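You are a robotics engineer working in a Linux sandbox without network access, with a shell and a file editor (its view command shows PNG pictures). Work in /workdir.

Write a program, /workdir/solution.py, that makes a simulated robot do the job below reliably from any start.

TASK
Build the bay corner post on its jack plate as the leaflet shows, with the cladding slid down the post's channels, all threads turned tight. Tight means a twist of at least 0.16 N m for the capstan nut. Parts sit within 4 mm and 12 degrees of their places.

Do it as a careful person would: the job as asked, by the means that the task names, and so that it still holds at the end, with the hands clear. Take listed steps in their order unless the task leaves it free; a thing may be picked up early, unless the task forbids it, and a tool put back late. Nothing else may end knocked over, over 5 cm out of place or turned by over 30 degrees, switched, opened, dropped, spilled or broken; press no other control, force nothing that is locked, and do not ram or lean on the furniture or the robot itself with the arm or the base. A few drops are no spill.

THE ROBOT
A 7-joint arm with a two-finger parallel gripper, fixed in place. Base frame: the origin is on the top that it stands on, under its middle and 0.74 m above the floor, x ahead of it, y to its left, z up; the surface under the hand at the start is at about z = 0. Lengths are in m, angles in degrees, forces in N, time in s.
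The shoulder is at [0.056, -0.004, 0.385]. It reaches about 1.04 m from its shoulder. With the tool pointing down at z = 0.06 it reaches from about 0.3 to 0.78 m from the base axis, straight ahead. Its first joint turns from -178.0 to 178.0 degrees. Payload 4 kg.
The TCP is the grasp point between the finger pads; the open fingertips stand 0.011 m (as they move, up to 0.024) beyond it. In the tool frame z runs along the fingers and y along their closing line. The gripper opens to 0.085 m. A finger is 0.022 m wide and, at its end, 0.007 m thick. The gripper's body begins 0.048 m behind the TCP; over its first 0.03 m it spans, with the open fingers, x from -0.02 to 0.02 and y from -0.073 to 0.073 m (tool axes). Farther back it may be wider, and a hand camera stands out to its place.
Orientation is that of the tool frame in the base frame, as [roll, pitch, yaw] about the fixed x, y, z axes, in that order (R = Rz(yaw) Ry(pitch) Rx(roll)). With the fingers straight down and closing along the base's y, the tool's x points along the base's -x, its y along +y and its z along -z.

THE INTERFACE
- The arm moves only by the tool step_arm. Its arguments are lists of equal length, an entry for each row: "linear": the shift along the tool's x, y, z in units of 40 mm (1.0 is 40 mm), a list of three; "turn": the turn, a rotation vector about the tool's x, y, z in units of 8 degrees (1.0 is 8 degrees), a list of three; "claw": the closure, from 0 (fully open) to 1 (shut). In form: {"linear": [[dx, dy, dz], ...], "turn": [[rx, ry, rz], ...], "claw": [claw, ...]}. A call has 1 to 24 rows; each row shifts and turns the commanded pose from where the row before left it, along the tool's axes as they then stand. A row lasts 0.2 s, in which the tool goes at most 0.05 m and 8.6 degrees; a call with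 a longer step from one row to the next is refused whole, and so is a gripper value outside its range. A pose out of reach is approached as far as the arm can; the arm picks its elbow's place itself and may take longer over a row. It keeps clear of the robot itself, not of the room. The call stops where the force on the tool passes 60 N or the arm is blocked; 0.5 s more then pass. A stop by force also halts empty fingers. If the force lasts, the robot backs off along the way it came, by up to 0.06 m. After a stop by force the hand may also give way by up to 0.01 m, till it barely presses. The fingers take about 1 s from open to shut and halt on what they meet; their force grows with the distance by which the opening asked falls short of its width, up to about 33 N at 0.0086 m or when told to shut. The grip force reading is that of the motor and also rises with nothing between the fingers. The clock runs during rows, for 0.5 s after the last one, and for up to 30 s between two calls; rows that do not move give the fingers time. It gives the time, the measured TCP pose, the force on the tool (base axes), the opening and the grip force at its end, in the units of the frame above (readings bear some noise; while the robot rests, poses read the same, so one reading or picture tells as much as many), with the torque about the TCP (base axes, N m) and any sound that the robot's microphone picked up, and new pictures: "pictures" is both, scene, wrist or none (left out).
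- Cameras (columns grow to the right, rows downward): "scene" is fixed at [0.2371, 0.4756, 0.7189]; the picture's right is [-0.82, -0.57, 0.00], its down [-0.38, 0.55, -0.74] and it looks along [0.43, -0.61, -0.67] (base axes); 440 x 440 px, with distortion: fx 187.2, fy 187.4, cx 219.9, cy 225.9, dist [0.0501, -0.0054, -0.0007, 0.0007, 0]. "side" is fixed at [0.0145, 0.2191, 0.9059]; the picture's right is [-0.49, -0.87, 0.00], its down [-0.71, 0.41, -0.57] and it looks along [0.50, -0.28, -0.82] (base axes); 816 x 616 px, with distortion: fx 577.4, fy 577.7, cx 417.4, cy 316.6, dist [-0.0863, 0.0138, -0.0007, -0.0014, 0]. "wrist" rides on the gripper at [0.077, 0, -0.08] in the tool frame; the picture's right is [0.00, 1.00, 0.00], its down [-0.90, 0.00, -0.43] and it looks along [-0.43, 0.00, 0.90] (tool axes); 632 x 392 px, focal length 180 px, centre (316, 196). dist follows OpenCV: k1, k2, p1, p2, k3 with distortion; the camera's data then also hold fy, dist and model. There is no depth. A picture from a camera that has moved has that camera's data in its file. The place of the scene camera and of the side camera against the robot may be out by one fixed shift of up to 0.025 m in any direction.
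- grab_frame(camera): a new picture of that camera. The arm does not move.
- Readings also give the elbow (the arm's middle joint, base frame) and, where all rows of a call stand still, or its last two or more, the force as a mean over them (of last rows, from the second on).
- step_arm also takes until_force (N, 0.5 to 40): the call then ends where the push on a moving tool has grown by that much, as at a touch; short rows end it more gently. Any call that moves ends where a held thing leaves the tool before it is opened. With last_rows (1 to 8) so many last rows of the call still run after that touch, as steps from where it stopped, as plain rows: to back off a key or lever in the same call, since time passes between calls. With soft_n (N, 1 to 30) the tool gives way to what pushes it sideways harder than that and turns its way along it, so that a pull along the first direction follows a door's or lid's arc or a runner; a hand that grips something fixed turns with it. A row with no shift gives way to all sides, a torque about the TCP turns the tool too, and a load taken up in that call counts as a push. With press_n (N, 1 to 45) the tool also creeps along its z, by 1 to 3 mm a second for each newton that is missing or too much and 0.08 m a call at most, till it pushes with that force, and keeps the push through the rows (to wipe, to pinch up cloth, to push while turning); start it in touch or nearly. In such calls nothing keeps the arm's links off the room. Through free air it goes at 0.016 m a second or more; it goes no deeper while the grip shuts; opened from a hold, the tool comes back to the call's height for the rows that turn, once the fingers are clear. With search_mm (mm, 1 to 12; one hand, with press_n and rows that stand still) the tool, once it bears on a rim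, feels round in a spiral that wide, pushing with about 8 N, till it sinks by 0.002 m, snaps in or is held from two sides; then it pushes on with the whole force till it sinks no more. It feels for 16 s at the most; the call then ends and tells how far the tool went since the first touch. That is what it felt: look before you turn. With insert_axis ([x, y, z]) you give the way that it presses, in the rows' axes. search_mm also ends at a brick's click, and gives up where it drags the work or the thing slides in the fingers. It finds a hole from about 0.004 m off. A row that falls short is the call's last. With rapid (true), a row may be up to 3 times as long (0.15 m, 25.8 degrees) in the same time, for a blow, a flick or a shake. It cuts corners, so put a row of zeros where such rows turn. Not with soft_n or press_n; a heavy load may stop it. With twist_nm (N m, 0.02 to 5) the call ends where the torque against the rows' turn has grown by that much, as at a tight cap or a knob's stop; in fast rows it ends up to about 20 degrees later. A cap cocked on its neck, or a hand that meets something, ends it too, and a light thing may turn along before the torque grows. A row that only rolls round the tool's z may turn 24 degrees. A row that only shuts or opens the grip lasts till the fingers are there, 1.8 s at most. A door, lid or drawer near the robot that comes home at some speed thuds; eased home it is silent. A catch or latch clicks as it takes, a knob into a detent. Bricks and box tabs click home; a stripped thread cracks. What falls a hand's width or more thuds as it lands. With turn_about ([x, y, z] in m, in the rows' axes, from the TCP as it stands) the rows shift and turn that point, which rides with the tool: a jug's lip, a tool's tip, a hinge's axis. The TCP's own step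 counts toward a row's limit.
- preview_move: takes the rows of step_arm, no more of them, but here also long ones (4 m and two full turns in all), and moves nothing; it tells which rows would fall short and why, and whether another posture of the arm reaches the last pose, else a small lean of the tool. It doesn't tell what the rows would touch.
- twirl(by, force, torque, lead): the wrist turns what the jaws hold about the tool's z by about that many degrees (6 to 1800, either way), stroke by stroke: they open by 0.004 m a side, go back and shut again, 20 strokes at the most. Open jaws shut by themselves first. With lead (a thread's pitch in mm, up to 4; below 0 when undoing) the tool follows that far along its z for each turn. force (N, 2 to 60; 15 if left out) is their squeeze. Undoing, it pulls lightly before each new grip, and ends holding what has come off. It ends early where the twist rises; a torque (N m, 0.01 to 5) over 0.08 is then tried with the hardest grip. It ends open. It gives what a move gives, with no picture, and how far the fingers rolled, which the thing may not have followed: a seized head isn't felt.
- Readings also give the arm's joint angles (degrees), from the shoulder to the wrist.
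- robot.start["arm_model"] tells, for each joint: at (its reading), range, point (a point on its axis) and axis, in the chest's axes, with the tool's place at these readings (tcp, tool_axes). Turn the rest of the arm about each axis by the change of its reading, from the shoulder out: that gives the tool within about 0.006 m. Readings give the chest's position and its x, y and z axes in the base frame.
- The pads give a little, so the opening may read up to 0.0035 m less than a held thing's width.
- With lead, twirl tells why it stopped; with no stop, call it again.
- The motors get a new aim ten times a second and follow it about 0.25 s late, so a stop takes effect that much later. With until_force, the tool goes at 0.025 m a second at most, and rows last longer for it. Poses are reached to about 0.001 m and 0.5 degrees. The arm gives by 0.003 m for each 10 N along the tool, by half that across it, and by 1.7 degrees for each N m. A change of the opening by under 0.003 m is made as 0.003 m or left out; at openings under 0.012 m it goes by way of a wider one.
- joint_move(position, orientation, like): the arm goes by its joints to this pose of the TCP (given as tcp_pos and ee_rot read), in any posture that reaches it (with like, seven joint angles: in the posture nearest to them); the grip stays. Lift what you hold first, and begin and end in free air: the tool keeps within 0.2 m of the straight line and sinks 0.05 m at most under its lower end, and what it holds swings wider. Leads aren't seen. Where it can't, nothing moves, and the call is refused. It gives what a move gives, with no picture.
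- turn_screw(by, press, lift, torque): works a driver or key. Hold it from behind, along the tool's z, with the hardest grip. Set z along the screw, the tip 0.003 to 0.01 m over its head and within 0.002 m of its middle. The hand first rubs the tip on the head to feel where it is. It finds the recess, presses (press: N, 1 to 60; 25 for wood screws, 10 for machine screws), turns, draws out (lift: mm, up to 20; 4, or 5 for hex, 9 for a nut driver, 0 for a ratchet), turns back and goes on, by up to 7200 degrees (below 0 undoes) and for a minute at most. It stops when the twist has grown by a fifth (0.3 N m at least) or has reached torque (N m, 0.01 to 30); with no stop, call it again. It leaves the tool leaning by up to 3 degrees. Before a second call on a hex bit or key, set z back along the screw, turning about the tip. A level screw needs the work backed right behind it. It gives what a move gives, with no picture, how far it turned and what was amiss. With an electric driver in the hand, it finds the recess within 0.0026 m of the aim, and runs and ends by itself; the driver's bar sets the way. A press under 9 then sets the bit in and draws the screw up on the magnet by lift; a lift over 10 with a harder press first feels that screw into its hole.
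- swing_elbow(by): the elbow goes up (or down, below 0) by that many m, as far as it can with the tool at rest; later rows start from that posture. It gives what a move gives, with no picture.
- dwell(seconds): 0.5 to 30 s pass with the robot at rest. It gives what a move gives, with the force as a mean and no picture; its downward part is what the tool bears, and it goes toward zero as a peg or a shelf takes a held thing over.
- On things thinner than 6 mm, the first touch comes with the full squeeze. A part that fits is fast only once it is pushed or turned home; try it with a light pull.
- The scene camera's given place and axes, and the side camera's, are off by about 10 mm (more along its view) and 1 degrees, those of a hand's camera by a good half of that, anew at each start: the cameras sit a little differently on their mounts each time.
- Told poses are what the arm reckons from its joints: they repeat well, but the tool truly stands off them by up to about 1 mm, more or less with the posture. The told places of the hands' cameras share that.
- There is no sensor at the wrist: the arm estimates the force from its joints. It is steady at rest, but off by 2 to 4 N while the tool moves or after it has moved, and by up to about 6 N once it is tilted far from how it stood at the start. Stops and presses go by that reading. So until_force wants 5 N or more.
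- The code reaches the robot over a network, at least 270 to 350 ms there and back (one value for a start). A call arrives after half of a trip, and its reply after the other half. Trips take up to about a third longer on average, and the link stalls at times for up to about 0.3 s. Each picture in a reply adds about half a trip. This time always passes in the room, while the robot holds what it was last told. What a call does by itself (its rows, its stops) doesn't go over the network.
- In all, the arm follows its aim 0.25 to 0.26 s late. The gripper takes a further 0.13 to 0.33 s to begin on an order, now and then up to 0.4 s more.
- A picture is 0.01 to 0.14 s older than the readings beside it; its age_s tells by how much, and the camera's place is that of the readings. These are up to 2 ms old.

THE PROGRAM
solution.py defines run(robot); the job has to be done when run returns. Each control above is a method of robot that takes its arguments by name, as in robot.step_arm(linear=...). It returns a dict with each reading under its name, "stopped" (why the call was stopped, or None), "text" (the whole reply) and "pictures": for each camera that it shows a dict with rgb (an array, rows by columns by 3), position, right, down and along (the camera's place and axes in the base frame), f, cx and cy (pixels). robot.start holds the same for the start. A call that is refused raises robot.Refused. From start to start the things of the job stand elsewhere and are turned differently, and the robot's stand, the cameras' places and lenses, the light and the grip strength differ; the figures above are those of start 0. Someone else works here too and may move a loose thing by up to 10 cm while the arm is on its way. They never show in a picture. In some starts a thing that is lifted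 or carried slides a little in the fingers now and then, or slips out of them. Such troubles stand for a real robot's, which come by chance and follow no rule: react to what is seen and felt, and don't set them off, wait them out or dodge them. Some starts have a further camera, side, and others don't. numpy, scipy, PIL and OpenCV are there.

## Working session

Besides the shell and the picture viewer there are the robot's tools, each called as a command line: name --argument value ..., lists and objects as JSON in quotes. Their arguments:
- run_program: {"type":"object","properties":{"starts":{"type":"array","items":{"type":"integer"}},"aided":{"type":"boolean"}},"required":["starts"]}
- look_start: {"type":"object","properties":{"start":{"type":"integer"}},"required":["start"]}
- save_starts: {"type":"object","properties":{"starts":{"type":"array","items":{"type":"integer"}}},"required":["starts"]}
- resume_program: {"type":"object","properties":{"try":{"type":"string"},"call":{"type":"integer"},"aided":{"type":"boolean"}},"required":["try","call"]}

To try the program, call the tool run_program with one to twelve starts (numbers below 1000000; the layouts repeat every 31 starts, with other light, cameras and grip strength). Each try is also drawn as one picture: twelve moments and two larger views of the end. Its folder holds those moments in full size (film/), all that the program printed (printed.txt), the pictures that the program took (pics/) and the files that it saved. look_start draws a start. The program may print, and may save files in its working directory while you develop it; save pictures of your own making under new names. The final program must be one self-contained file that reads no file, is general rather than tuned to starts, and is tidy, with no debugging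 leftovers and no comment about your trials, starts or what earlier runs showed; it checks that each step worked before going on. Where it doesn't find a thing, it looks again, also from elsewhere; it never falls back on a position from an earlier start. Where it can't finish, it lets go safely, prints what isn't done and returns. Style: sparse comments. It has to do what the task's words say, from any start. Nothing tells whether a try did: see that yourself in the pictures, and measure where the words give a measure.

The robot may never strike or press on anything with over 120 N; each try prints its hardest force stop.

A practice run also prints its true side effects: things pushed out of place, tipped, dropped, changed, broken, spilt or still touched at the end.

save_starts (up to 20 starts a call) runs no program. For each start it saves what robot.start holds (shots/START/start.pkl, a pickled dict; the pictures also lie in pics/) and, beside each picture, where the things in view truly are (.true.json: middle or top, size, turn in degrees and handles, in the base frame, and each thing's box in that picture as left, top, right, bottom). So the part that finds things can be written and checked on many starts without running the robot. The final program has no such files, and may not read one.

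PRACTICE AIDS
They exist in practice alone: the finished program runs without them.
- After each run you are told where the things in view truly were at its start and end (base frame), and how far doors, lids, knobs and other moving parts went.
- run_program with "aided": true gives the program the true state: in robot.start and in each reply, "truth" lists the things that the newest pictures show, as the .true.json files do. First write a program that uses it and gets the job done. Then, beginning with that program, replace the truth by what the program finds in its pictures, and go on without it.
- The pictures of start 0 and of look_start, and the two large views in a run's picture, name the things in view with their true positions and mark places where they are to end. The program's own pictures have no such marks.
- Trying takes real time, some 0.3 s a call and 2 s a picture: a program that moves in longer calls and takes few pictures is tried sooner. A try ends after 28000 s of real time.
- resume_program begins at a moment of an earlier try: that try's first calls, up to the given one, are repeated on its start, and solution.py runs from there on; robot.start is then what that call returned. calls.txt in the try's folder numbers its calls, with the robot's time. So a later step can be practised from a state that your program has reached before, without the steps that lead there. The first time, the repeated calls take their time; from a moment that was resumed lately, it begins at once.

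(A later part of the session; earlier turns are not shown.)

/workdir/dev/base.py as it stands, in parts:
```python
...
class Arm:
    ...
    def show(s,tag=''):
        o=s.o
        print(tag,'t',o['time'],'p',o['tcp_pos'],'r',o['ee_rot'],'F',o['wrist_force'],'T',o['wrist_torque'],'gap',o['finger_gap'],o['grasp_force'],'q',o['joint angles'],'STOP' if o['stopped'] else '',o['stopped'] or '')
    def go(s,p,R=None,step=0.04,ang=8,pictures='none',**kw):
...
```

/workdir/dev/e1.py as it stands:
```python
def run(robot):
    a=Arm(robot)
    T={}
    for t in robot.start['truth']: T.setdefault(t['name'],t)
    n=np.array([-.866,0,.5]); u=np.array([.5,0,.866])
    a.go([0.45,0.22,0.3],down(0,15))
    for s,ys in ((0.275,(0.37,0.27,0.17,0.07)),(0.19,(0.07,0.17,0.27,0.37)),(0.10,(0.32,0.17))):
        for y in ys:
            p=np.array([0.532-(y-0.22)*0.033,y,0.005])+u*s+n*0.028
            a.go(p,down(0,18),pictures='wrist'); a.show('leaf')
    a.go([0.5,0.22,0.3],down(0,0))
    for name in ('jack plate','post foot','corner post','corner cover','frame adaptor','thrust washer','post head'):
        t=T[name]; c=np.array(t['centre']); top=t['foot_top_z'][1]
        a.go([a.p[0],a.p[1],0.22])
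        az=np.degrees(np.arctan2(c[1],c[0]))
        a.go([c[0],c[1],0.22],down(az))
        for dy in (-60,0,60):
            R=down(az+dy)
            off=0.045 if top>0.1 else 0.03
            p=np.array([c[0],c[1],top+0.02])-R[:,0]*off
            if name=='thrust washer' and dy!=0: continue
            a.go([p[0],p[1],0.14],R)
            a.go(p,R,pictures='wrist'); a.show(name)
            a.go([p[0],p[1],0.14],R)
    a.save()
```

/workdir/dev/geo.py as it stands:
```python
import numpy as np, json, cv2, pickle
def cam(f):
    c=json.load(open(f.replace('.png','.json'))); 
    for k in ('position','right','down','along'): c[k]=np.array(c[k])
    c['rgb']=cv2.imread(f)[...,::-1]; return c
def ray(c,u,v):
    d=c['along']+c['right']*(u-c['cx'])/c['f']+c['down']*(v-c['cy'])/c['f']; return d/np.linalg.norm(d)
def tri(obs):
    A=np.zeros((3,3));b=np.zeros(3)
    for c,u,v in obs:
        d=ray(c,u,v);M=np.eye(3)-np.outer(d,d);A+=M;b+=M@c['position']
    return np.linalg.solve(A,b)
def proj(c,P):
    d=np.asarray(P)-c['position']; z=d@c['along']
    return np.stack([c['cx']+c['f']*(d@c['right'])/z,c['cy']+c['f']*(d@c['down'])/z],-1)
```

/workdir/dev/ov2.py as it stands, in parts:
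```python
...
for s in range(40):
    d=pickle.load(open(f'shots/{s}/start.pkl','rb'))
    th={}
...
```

View /workdir/dev/v.png

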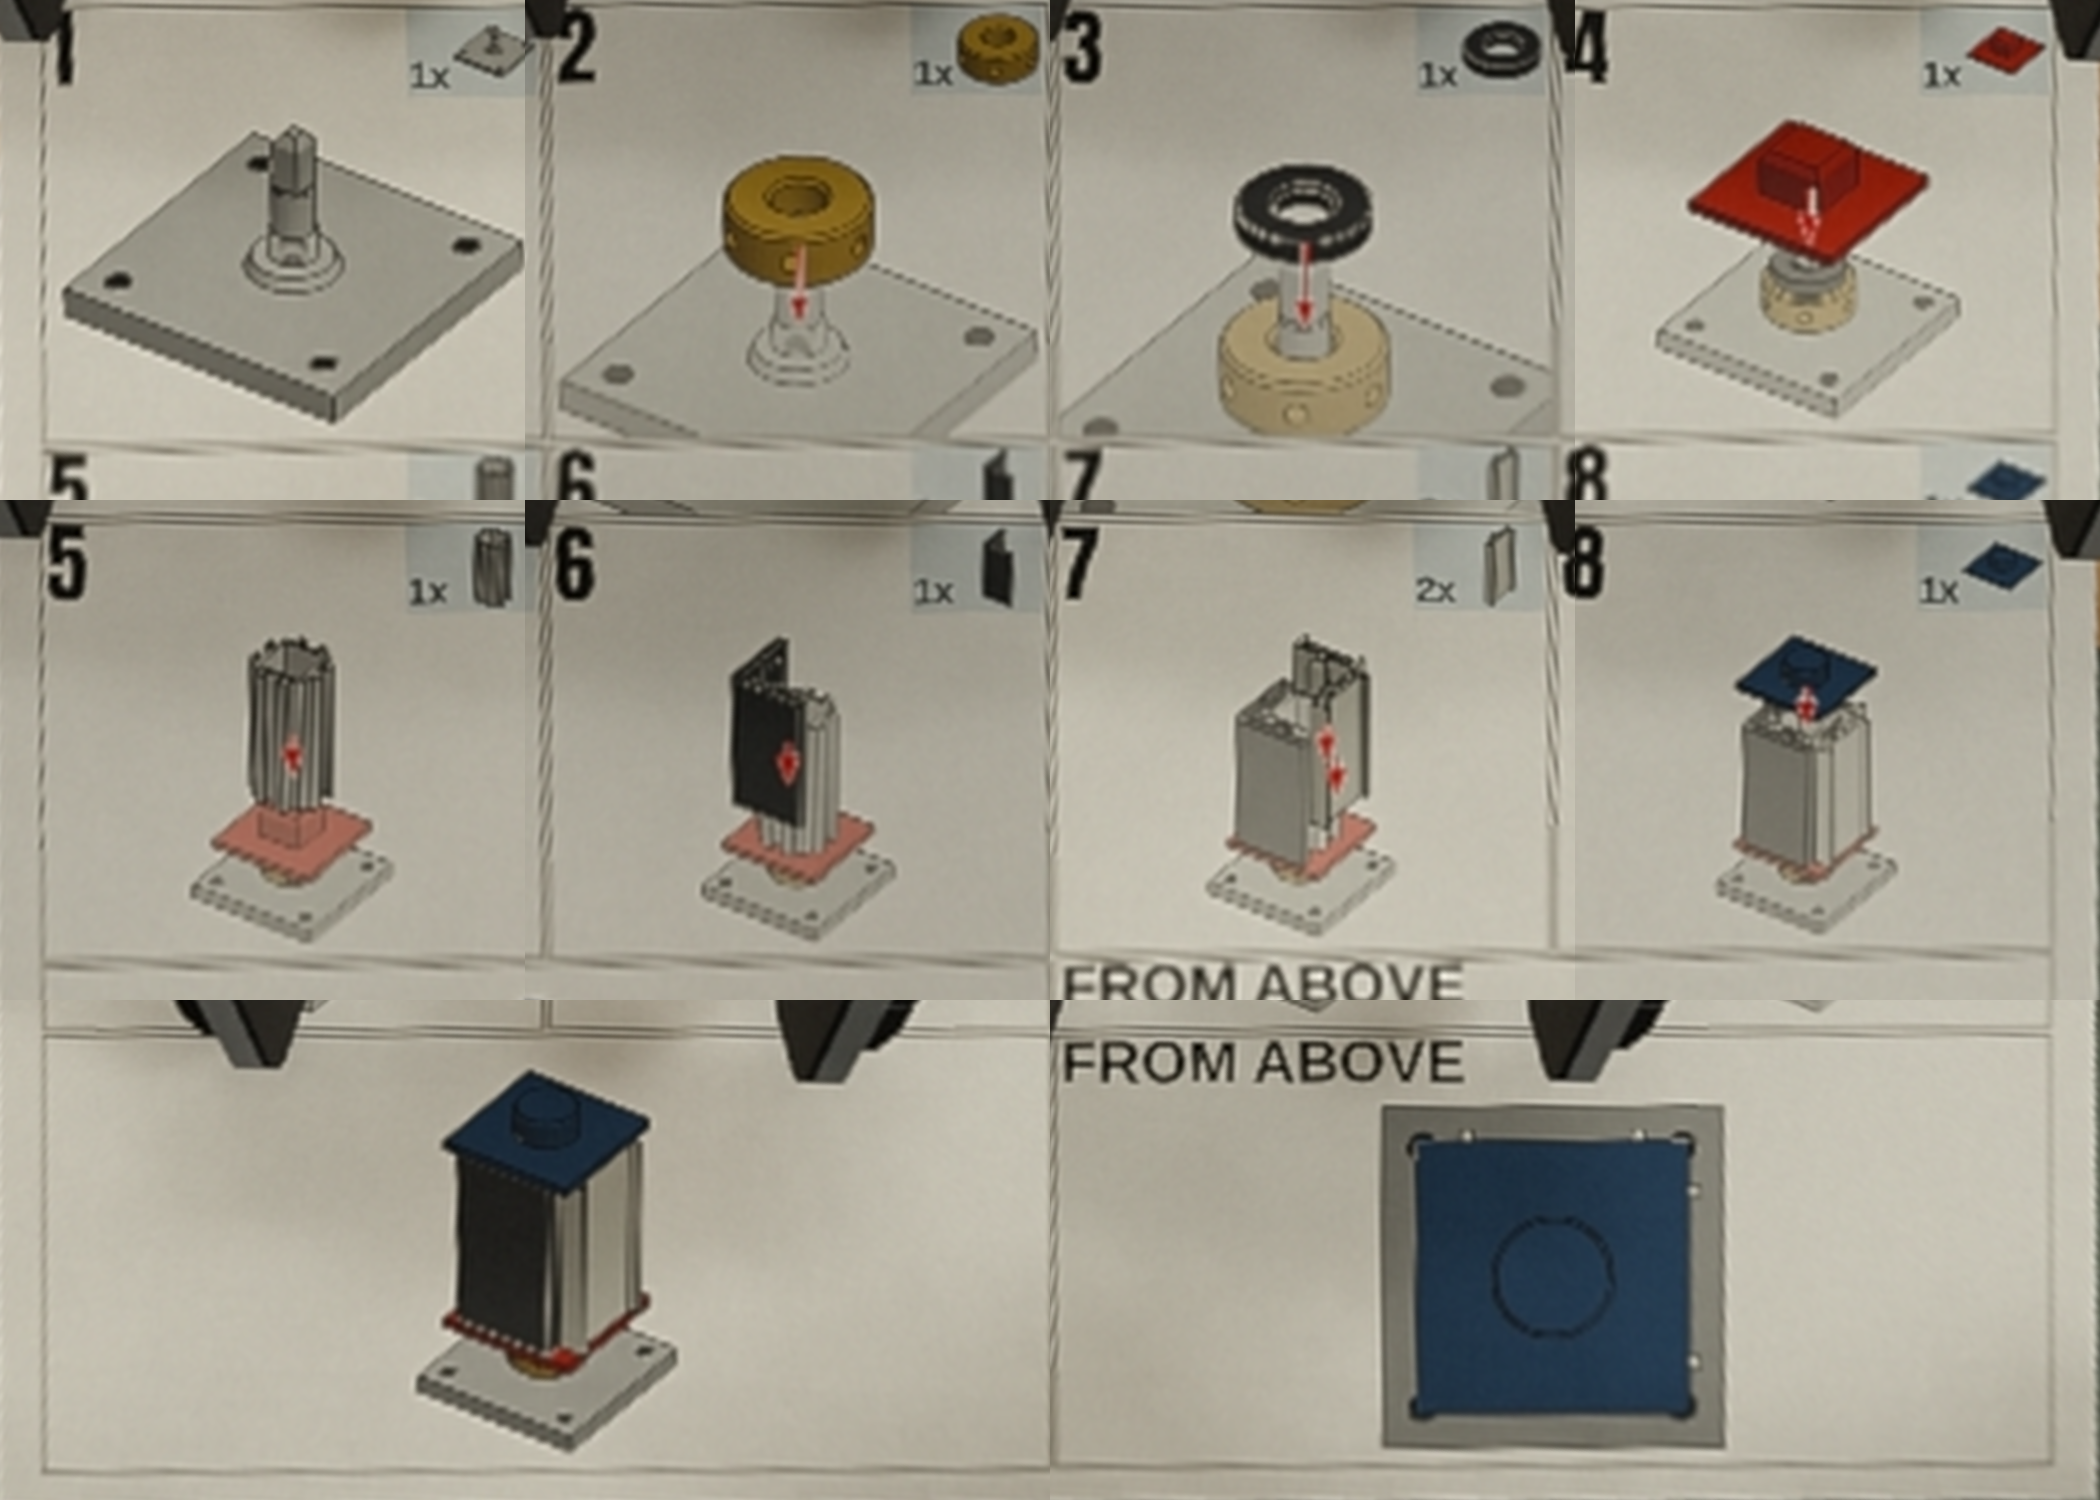

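```bash
cd /workdir; python3 - <<'E'
import sys; sys.path.insert(0,'dev')
from geo import *
import glob
fs=sorted(glob.glob('runs/005_start3/pics/*wrist.png'))[11:]
ims=[cv2.imread(f)[20:280,166:466] for f in fs]
ims=[cv2.resize(i,None,fx=1.7,fy=1.7,interpolation=cv2.INTER_CUBIC) for i in ims]
sel=[0,1,3,4,6,7,8,9,10,11,12,13,15,16,17,18]
ims=[ims[i] for i in sel]
cv2.imwrite('dev/v.png',np.vstack([np.hstack(ims[i*4:i*4+4]) for i in range(4)]))
E
```

```text
(no output)
```

View /workdir/dev/v.png

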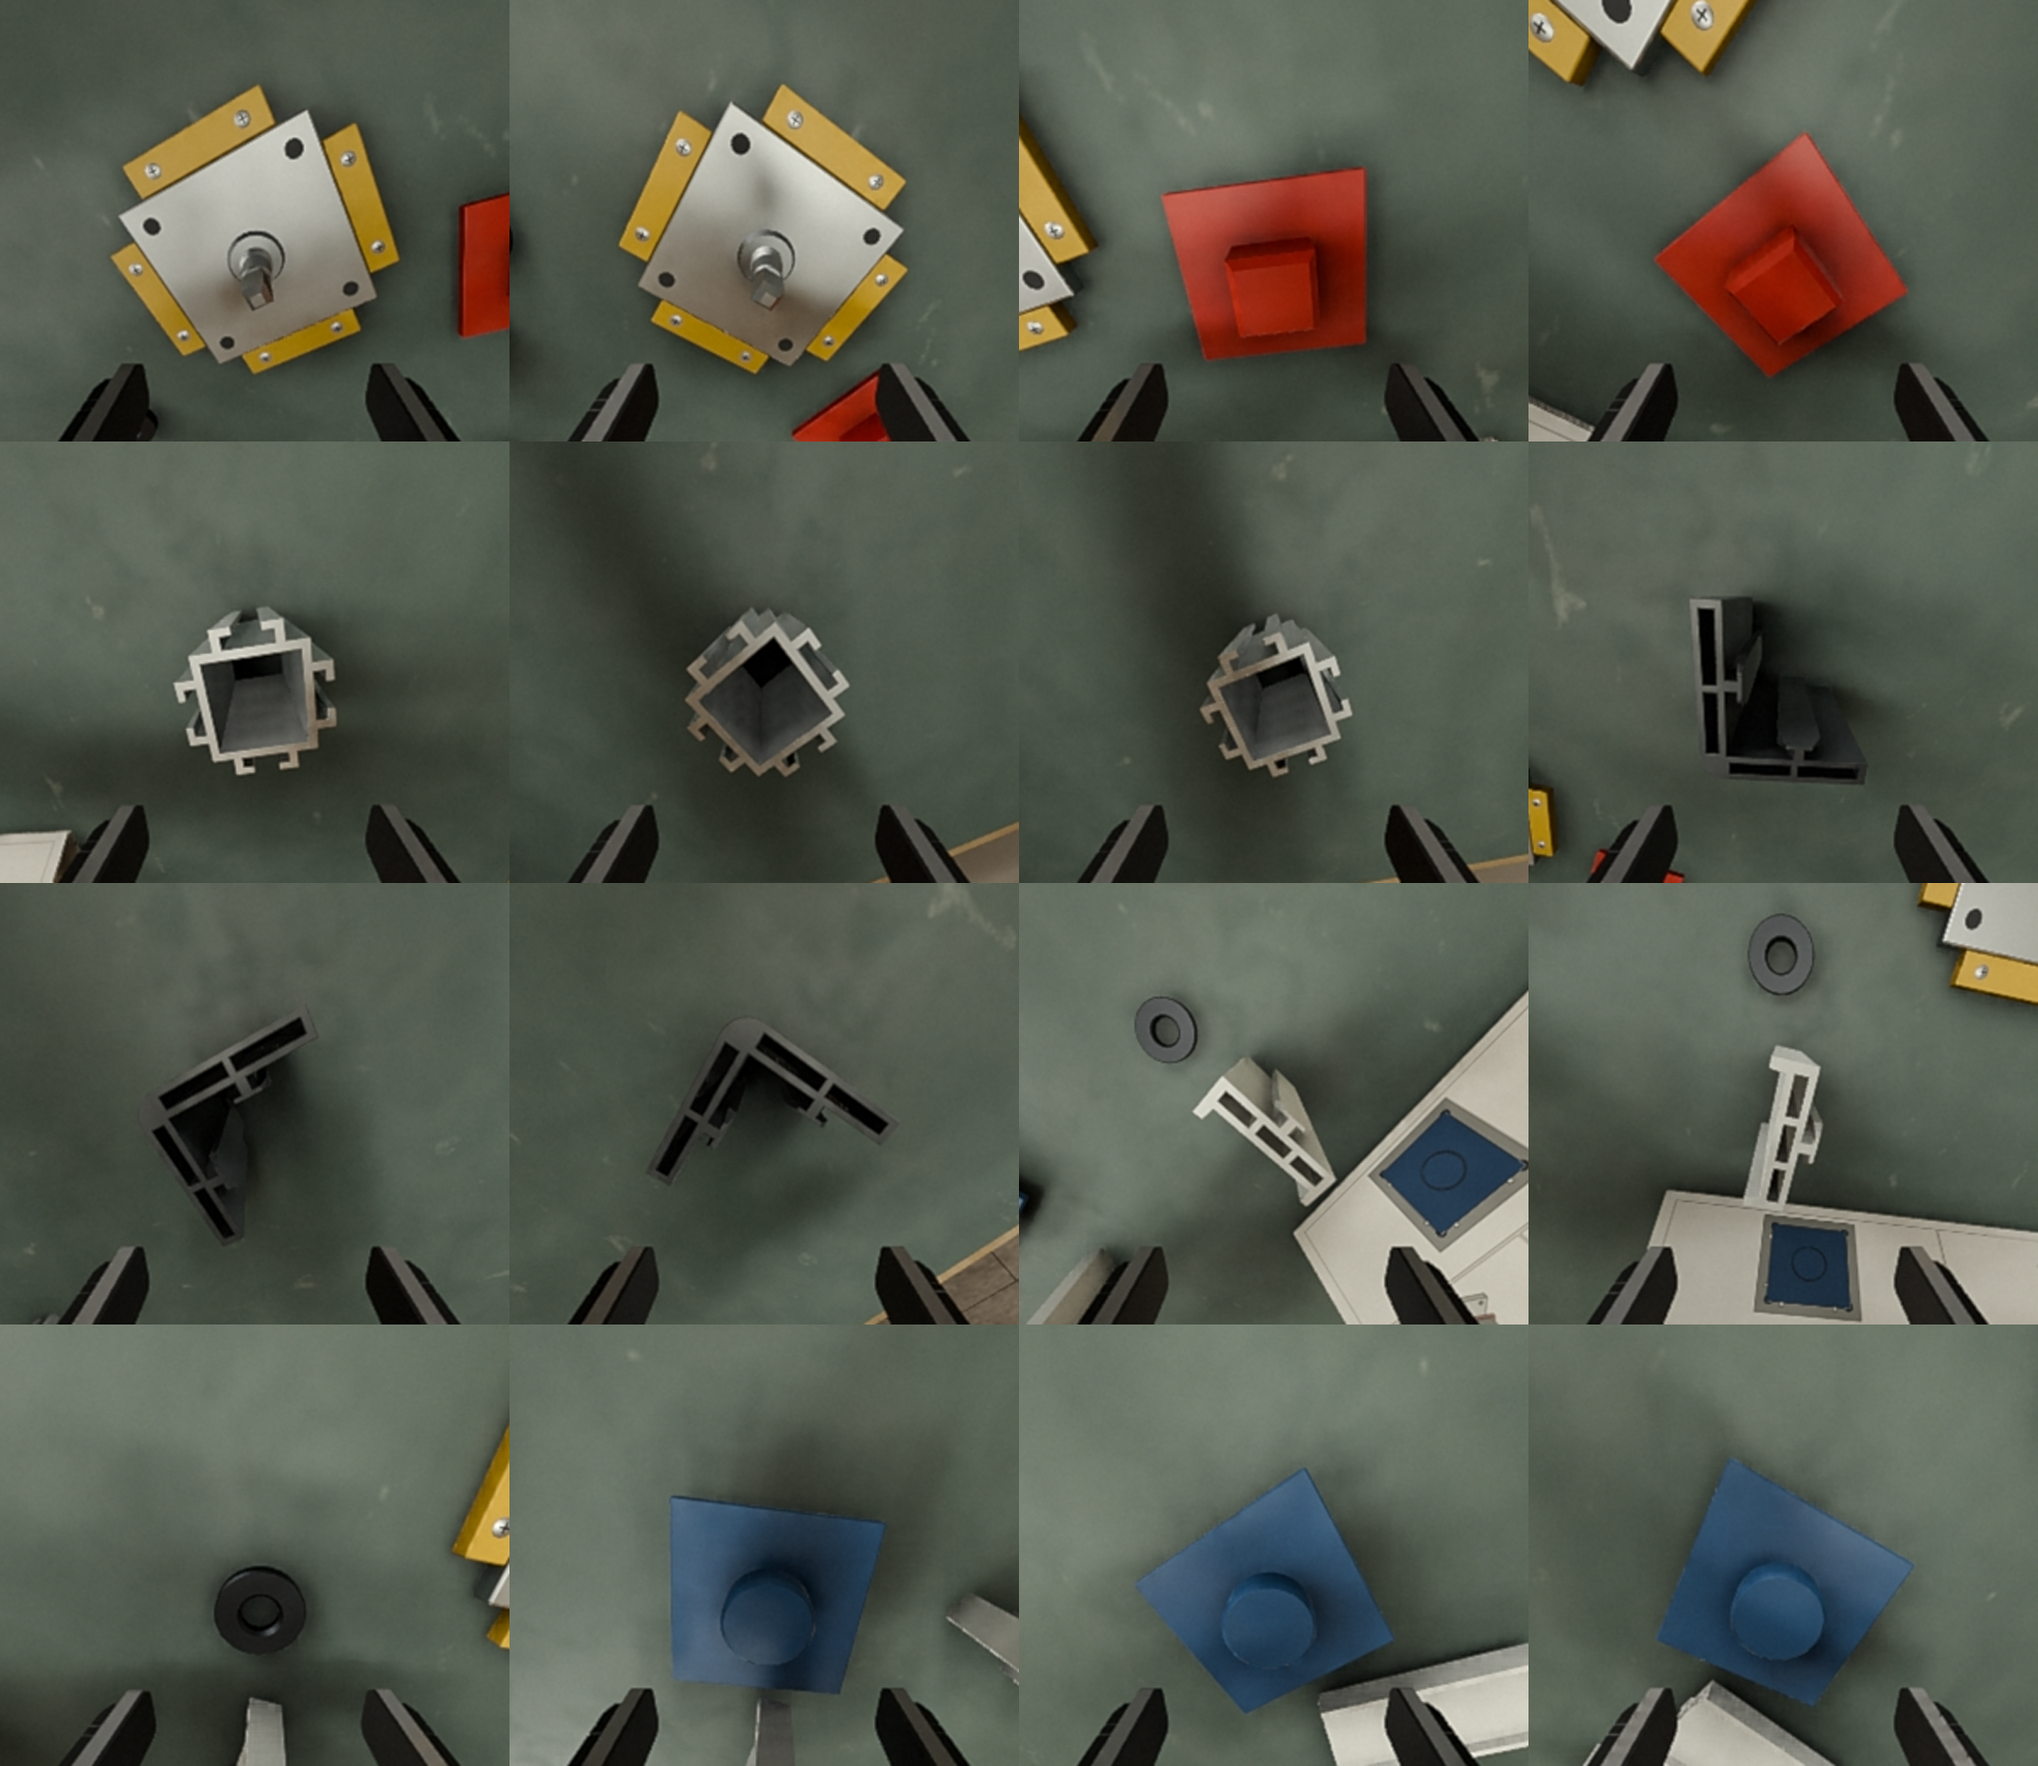

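```bash
cd /workdir; ls -la --time-style=full-iso runs/005_start3/ | head; python3 - <<'E'
import pickle,numpy as np,cv2
from scipy.spatial.transform import Rotation as Rot
ims=[]
for s in range(40):
    d=pickle.load(open(f'shots/{s}/start.pkl','rb'))
    c=d['pictures']['wrist']; R=Rot.from_euler('xyz',d['ee_rot'],degrees=True).as_matrix()
    m=d['arm_model']
    if s<12: print(s,np.round(R.T@(c['position']-d['tcp_pos']),4),np.round(R.T@c['along'],4),np.round(R.T@c['right'],4),c['f'],c['cx'],c['cy'],d['chest position'],m['point'][0],m['point'][1],c['rgb'].shape,d['finger_gap'])
    ims.append(c['rgb'][...,::-1].copy())
    cv2.putText(ims[-1],str(s),(5,30),0,1,(0,0,255),2)
cv2.imwrite('dev/v.jpg',np.vstack([np.hstack(ims[i*3:i*3+3]) for i in range(4)]))
E
```

```text
total 25116
drwxr-xr-x 4 agent agent     4096 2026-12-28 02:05:16.214362870 +0000 .
drwxr-xr-x 5 agent agent     4096 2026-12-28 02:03:24.010358769 +0000 ..
-rw-r--r-- 1 agent agent     1590 1970-01-01 00:00:00.000000000 +0000 calls.txt
drwxr-xr-x 2 agent agent     4096 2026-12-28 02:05:16.186362869 +0000 film
-rw-r--r-- 1 agent agent  1076674 1970-01-01 00:00:00.000000000 +0000 film.png
-rw-r--r-- 1 agent agent 24605656 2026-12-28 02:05:09.994362643 +0000 log.pkl
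drwxr-xr-x 2 agent agent     4096 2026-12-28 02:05:08.907906803 +0000 pics
-rw-r--r-- 1 agent agent     4976 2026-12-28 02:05:08.918362604 +0000 printed.txt
-rw-r--r-- 1 agent agent     3043 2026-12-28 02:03:24.020953895 +0000 solution.py
0 [ 0.0766 -0.     -0.0805] [-0.4293  0.001   0.9031] [ 1.6e-03  1.0e+00 -5.0e-04] 180.4 316.0 196.0 [-0.0001, 0.0, 0.3848] [0.06, 0.0, -0.1283] [0.0562, -0.0038, 0.0] (392, 632, 3) 0.0852
1 [ 0.0767  0.0003 -0.0808] [-0.4291  0.0024  0.9033] [ 8.0e-04  1.0e+00 -2.3e-03] 180.4 316.0 196.0 [-0.0001, 0.0002, 0.3846] [0.06, 0.0, -0.1283] [0.0633, -0.0042, 0.0] (392, 632, 3) 0.0851
2 [ 0.077  -0.0003 -0.0808] [-4.303e-01  8.000e-04  9.027e-01] [ 1.4e-03  1.0e+00 -2.0e-04] 180.4 316.0 196.0 [-0.0, -0.0001, 0.3847] [0.06, 0.0, -0.1283] [0.062, -0.005, 0.0] (392, 632, 3) 0.0852
3 [ 0.0766  0.0001 -0.0806] [-0.4281  0.      0.9037] [-6.e-04  1.e+00 -3.e-04] 180.4 316.0 196.0 [-0.0, -0.0001, 0.3848] [0.06, 0.0, -0.1283] [0.0632, -0.0043, 0.0] (392, 632, 3) 0.0852
4 [ 0.077   0.0001 -0.0808] [-4.310e-01 -4.000e-04  9.023e-01] [2.e-04 1.e+00 5.e-04] 180.4 316.0 196.0 [-0.0001, -0.0001, 0.3849] [0.06, 0.0, -0.1283] [0.0616, -0.0051, 0.0] (392, 632, 3) 0.0853
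5 [ 0.0767 -0.     -0.0803] [-4.289e-01  9.000e-04  9.032e-01] [-3.e-04  1.e+00 -1.e-03] 180.4 316.0 196.0 [0.0002, -0.0, 0.3846] [0.06, 0.0, -0.1283] [0.0592, -0.0053, 0.0] (392, 632, 3) 0.0851
6 [ 0.0769  0.0001 -0.0807] [-0.4289 -0.002   0.9034] [-0.0013  1.      0.0016] 180.4 316.0 196.0 [0.0, -0.0001, 0.385] [0.06, 0.0, -0.1283] [0.0601, -0.0054, 0.0] (392, 632, 3) 0.0851
7 [ 0.0773  0.0001 -0.0802] [-0.4304 -0.0023  0.9026] [-9.0e-04  1.0e+00  2.1e-03] 180.4 316.0 196.0 [-0.0, 0.0001, 0.3848] [0.06, 0.0, -0.1283] [0.0567, -0.0042, 0.0] (392, 632, 3) 0.0851
8 [ 0.0768  0.0002 -0.0804] [-4.305e-01  3.000e-04  9.027e-01] [-7.e-04  1.e+00 -7.e-04] 180.4 316.0 196.0 [0.0, 0.0001, 0.3846] [0.06, 0.0, -0.1283] [0.0601, -0.0054, 0.0] (392, 632, 3) 0.0853
9 [ 0.0776  0.0004 -0.0804] [-4.313e-01  2.000e-04  9.023e-01] [1.e-03 1.e+00 2.e-04] 180.4 316.0 196.0 [0.0002, 0.0001, 0.3848] [0.06, 0.0, -0.1283] [0.06, -0.0054, 0.0] (392, 632, 3) 0.0851
10 [ 0.0768  0.     -0.0808] [-4.310e-01 -7.000e-04  9.024e-01] [-7.e-04  1.e+00  4.e-04] 180.4 316.0 196.0 [-0.0, -0.0, 0.3846] [0.06, 0.0, -0.1283] [0.0572, -0.0046, 0.0] (392, 632, 3) 0.085
11 [ 0.0769 -0.0003 -0.0807] [-4.308e-01  7.000e-04  9.025e-01] [-3.e-04  1.e+00 -9.e-04] 180.4 316.0 196.0 [-0.0001, 0.0002, 0.3848] [0.06, 0.0, -0.1283] [0.0586, -0.0052, 0.0] (392, 632, 3) 0.0851
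```

View /workdir/dev/v.jpg

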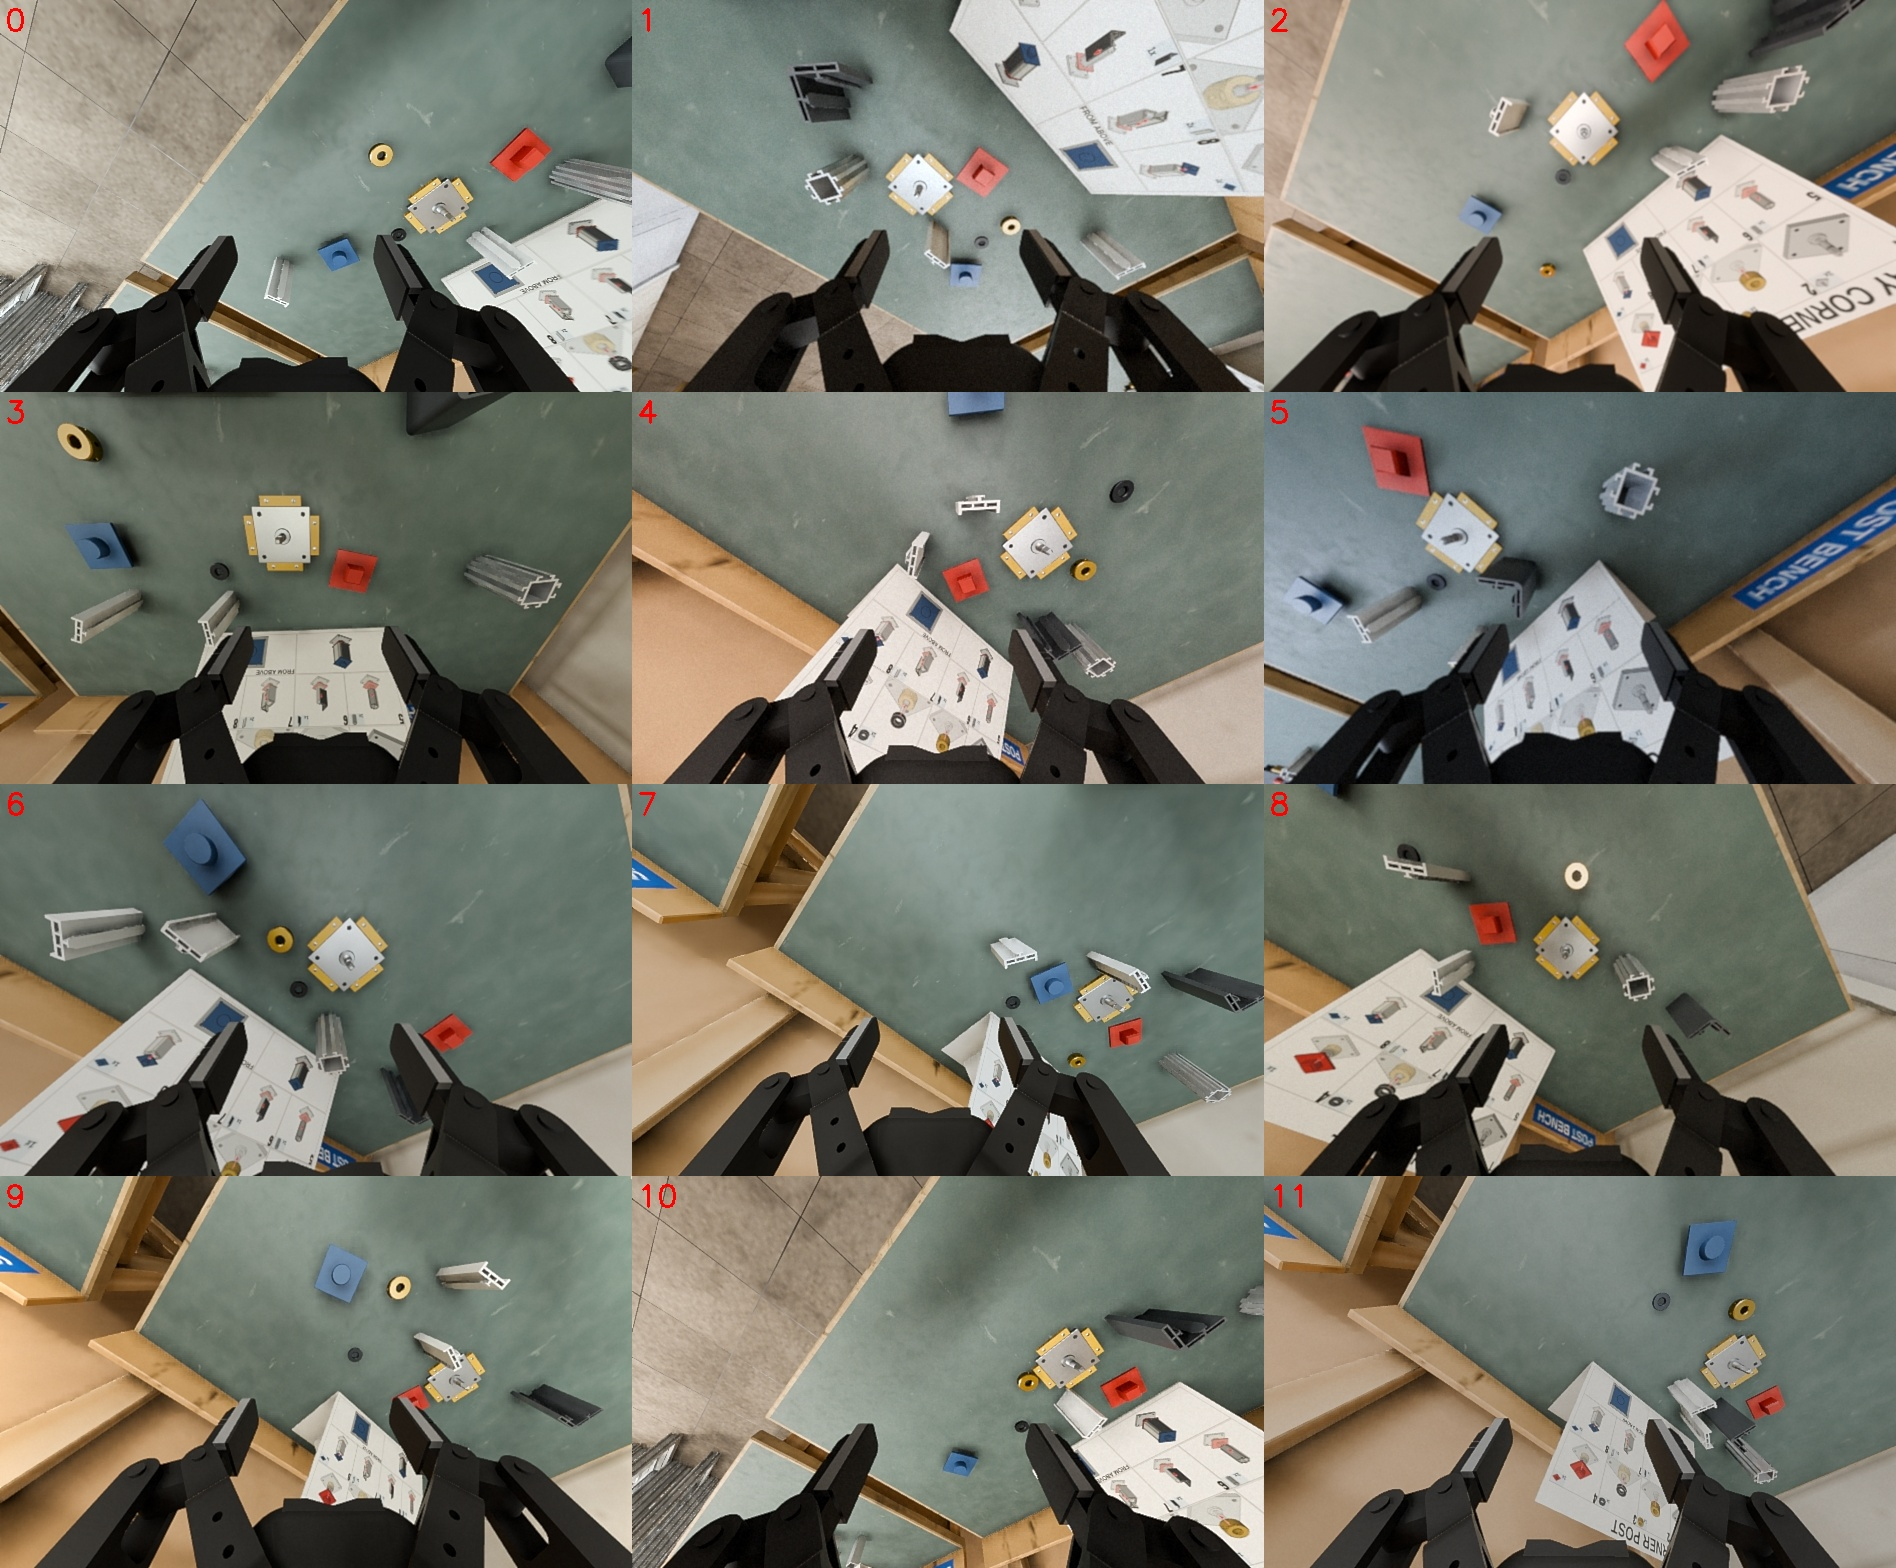

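```bash
cd /workdir; python3 - <<'E'
import pickle,numpy as np
from scipy.spatial.transform import Rotation as Rot
np.set_printoptions(precision=4,suppress=True,linewidth=200)
L=pickle.load(open('runs/005_start3/log.pkl','rb'))
m=L[0]['arm_model']
def fk(q):
    R=np.eye(3);t=np.zeros(3);pts=[];ax=[]
    for a,p,q0,qq in zip(m['axis'],m['point'],m['at'],q):
        a=np.array(a)/np.linalg.norm(a);p=np.array(p)
        pts.append(R@p+t);ax.append(R@a)
        Q=Rot.from_rotvec(a*np.radians(qq-q0)).as_matrix()
        t=t+R@(p-Q@p);R=R@Q
    return R@m['tcp']+t+[0,0,.3848],R@np.array(m['tool_axes']).T,np.array(pts)+[0,0,.3848],np.array(ax)
print(fk(np.zeros(7)))
for o in L[::4]:
    p,R,_,_=fk(o['joint angles']);Rm=Rot.from_euler('xyz',o['ee_rot'],degrees=True).as_matrix()
    print(o['time'],o['joint angles'],(p-o['tcp_pos'])*1000,np.degrees(Rot.from_matrix(R.T@Rm).as_rotvec()).round(2),o['elbow'])
print(L[5].keys())
print([o['text'] for o in L if 'fall' in o['text'] or 'short' in o['text']][:1])
E
```

```text
(array([0.0601, 0.0013, 1.4294]), array([[-1.    ,  0.    ,  0.0002],
       [-0.    , -1.    ,  0.    ],
       [ 0.0002,  0.    ,  1.    ]]), array([[ 0.06  ,  0.    ,  0.2565],
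       [ 0.06  , -0.0054,  0.3848],
       [ 0.06  , -0.0117,  0.5952],
       [ 0.06  , -0.0053,  0.8056],
       [ 0.0601,  0.0011,  1.0141],
       [ 0.0601,  0.0012,  1.1199],
       [ 0.0601,  0.0013,  1.2874]]), array([[ 0.    ,  0.    ,  1.    ],
       [ 0.    ,  1.    ,  0.    ],
       [-0.0001, -0.    , -1.    ],
       [-0.0001,  1.    ,  0.    ],
       [-0.0001,  0.    , -1.    ],
       [ 0.0001,  1.    ,  0.    ],
       [-0.0002, -0.    , -1.    ]]))
0.0 [36.7, 19.8, -8.8, 111.2, 3.9, 49.3, 132.5] [ 0.2341 -0.0138 -0.182 ] [-0.01 -0.03  0.04] [0.1771, 0.0802, 0.7811]
7.2 [15.9, 37.5, -5.0, 84.9, 13.5, 41.3, 151.8] [ 0.0195  0.0523 -0.0162] [-0.01 -0.05  0.08] [0.3069, 0.065, 0.7188]
13.9 [31.8, 43.4, 0.8, 89.1, 16.4, 33.1, 135.9] [-0.3574  0.4428  0.4522] [ 0.05 -0.04 -0.04] [0.3089, 0.1481, 0.6901]
21.2 [17.7, 31.0, -14.0, 85.9, 8.2, 64.1, 146.5] [ 0.2848 -0.5539 -0.0571] [ 0.    0.09 -0.03] [0.2668, 0.0601, 0.746]
28.4 [32.5, 41.8, -1.5, 128.5, 5.4, 9.6, 114.1] [0.196  0.0938 0.2673] [-0.03 -0.02  0.05] [0.299, 0.1462, 0.6991]
35.3 [24.6, 34.1, -18.4, 124.2, 25.2, 24.9, 150.1] [-0.0686  0.2157  0.1242] [ 0.   -0.    0.07] [0.2752, 0.092, 0.7339]
41.8 [-6.4, 45.6, -76.1, 120.8, 53.6, 59.2, 174.4] [ 0.0256 -0.1248 -0.1556] [-0.04  0.02  0.02] [0.353, -0.0429, 0.6841]
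49.8 [19.2, 49.4, -39.1, 98.7, 41.5, 47.1, 83.4] [0.2518 0.0053 0.1519] [ 0.03 -0.01  0.  ] [0.362, 0.098, 0.662]
58.5 [10.7, 76.2, -82.5, 96.9, 76.8, 81.1, 175.5] [-0.1051 -0.0978 -0.0778] [ 0.04 -0.01  0.04] [0.462, 0.0649, 0.492]
65.9 [45.4, 76.8, -85.4, 41.1, 78.2, 96.7, 151.2] [-0.2896  0.1384  0.2131] [ 0.01  0.06 -0.04] [0.3551, 0.283, 0.487]
73.5 [53.1, 84.3, -80.9, 22.3, 79.3, 91.8, 163.0] [-0.3329 -0.1483 -0.388 ] [-0.06 -0.01  0.01] [0.3198, 0.328, 0.433]
79.0 [52.3, 87.0, -95.8, 27.4, 94.1, 95.4, 175.5] [ 0.4138 -0.6021 -0.6199] [-0.03 -0.06 -0.06] [0.3258, 0.3248, 0.4131]
86.7 [35.1, 80.7, -89.2, 103.6, 80.8, 86.9, 55.2] [-0.0729  0.3636  0.0698] [ 0.03  0.04 -0.02] [0.4062, 0.229, 0.4591]
92.6 [41.6, 84.2, -90.8, 98.9, 84.1, 89.9, 112.9] [-0.0341  0.0808  0.0374] [ 0.01 -0.05  0.03] [0.381, 0.268, 0.4341]
98.6 [45.8, 85.0, -94.0, 102.0, 84.4, 92.7, 165.2] [-0.4074  0.2037  0.3453] [0.01 0.08 0.01] [0.3609, 0.2908, 0.4279]
109.3 [-36.0, 81.0, -88.6, 108.9, 82.1, 85.9, 57.6] [-0.0386 -0.4321 -0.151 ] [-0.1   0.02 -0.1 ] [0.3888, -0.2529, 0.4569]
115.7 [-29.4, 82.9, -91.9, 104.5, 82.7, 90.1, 115.2] [ 0.0141  0.2351 -0.228 ] [0.03 0.02 0.02] [0.4171, -0.2149, 0.443]
122.7 [-25.0, 78.2, -101.9, 104.6, 75.3, 98.0, 168.1] [-0.0384  0.0429  0.0821] [-0.01  0.03  0.01] [0.4269, -0.1848, 0.477]
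130.4 [-34.1, 78.7, -88.9, 121.4, 80.5, 83.2, 103.1] [0.3059 0.4077 0.0604] [ 0.1  -0.06  0.  ] [0.3941, -0.24, 0.474]
139.7 [-75.6, 83.1, -76.9, 130.5, 93.1, 75.4, 44.4] [ 0.3499  0.1593 -0.0667] [ 0.03 -0.02 -0.02] [0.1541, -0.4059, 0.4419]
147.5 [-71.8, 78.1, -91.3, 127.3, 80.0, 84.0, 103.8] [-0.2659  0.0929 -0.1432] [-0.02  0.04  0.11] [0.1772, -0.3941, 0.478]
dict_keys(['stopped', 'text', 'time', 'tcp_pos', 'ee_rot', 'wrist_force', 'wrist_torque', 'finger_gap', 'grasp_force', 'joint angles', 'elbow', "joints allow a turn about the tool's z of", 'chest position', 'chest axes', 'truth', 'pictures'])
["time: 77.8\ntcp_pos: [0.3847, 0.6322, 0.1395]\nee_rot: [-179.7, 0.0, -105.2]\nwrist_force: [0.3, -1.3, -0.4]\nwrist_torque: [0.49, 0.0, -0.05]\nfinger_gap: 0.0852\ngrasp_force: 0.1\njoint angles: [52.5, 87.0, -95.9, 26.9, 94.2, 95.4, 175.4]\nelbow: [0.325, 0.3259, 0.413]\nout of reach, approached as far as the arm can: row 3 (row 3: joint 7 at its end (1 is at the shoulder); short by 0.004 m and 6.0 degrees)\njoints allow a turn about the tool's z of: [350.0, 0.0]\nchest position: [-0.0, -0.0001, 0.3848]\nchest axes: [[1.0, 0.0, 0.0], [0.0, 1.0, 0.0], [0.0, 0.0, 1.0]]"]
```

```bash
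cd /workdir; python3 - <<'E'
import pickle,numpy as np,cv2
from scipy.spatial.transform import Rotation as Rot
def pr(c,P):
    d=np.asarray(P,float)-c['position']; z=d@c['along']; x=d@c['right']/z; y=d@c['down']/z
    r=x*x+y*y; k=c['dist']; f=1+k[0]*r+k[1]*r*r
    return np.stack([c['cx']+c['f']*x*f,c['cy']+c['fy']*y*f],-1)
cand=[]
for s in range(40):
    d=pickle.load(open(f'shots/{s}/start.pkl','rb')); c=d['pictures']['side']
    R=Rot.from_euler('xyz',d['ee_rot'],degrees=True).as_matrix(); p=np.array(d['tcp_pos'])
    u=pr(c,p+R@[0,0,-0.1]); v=p-c['position']; v/=np.linalg.norm(v)
    if 90<u[0]<720 and 60<u[1]<520: cand.append((abs(v[1]),abs(v[0]),s))
sel=[s for _,_,s in sorted(cand)[-4:]]+[s for _,_,s in sorted(cand,key=lambda t:t[1])[-2:]]
ims=[]
for s in sel:
    d=pickle.load(open(f'shots/{s}/start.pkl','rb')); c=d['pictures']['side']
    R=Rot.from_euler('xyz',d['ee_rot'],degrees=True).as_matrix(); p=np.array(d['tcp_pos'])
    A=[1,0,0] if s in sel[:4] else [0,1,0]
    a,z=np.meshgrid(np.arange(-.14,.14,.0005),np.arange(-.27,.04,.0005))
    uv=pr(c,p+(a[...,None]*A+z[...,None]*[0,0,1])@R.T).astype(np.float32)
    im=cv2.remap(c['rgb'][...,::-1].copy(),uv[...,0],uv[...,1],cv2.INTER_CUBIC)
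    im=(255*(im/255.)**.6).astype(np.uint8)
    for k in range(0,560,100): cv2.line(im,(k+80,0),(k+80,620),(0,255,0),1)
    for k in range(40,620,100): cv2.line(im,(0,k),(560,k),(0,255,0),1)
    ims.append(im)
cv2.imwrite('dev/v.jpg',np.vstack([np.hstack(ims[:3]),np.hstack(ims[3:])]))
E
```

```text
(no output)
```

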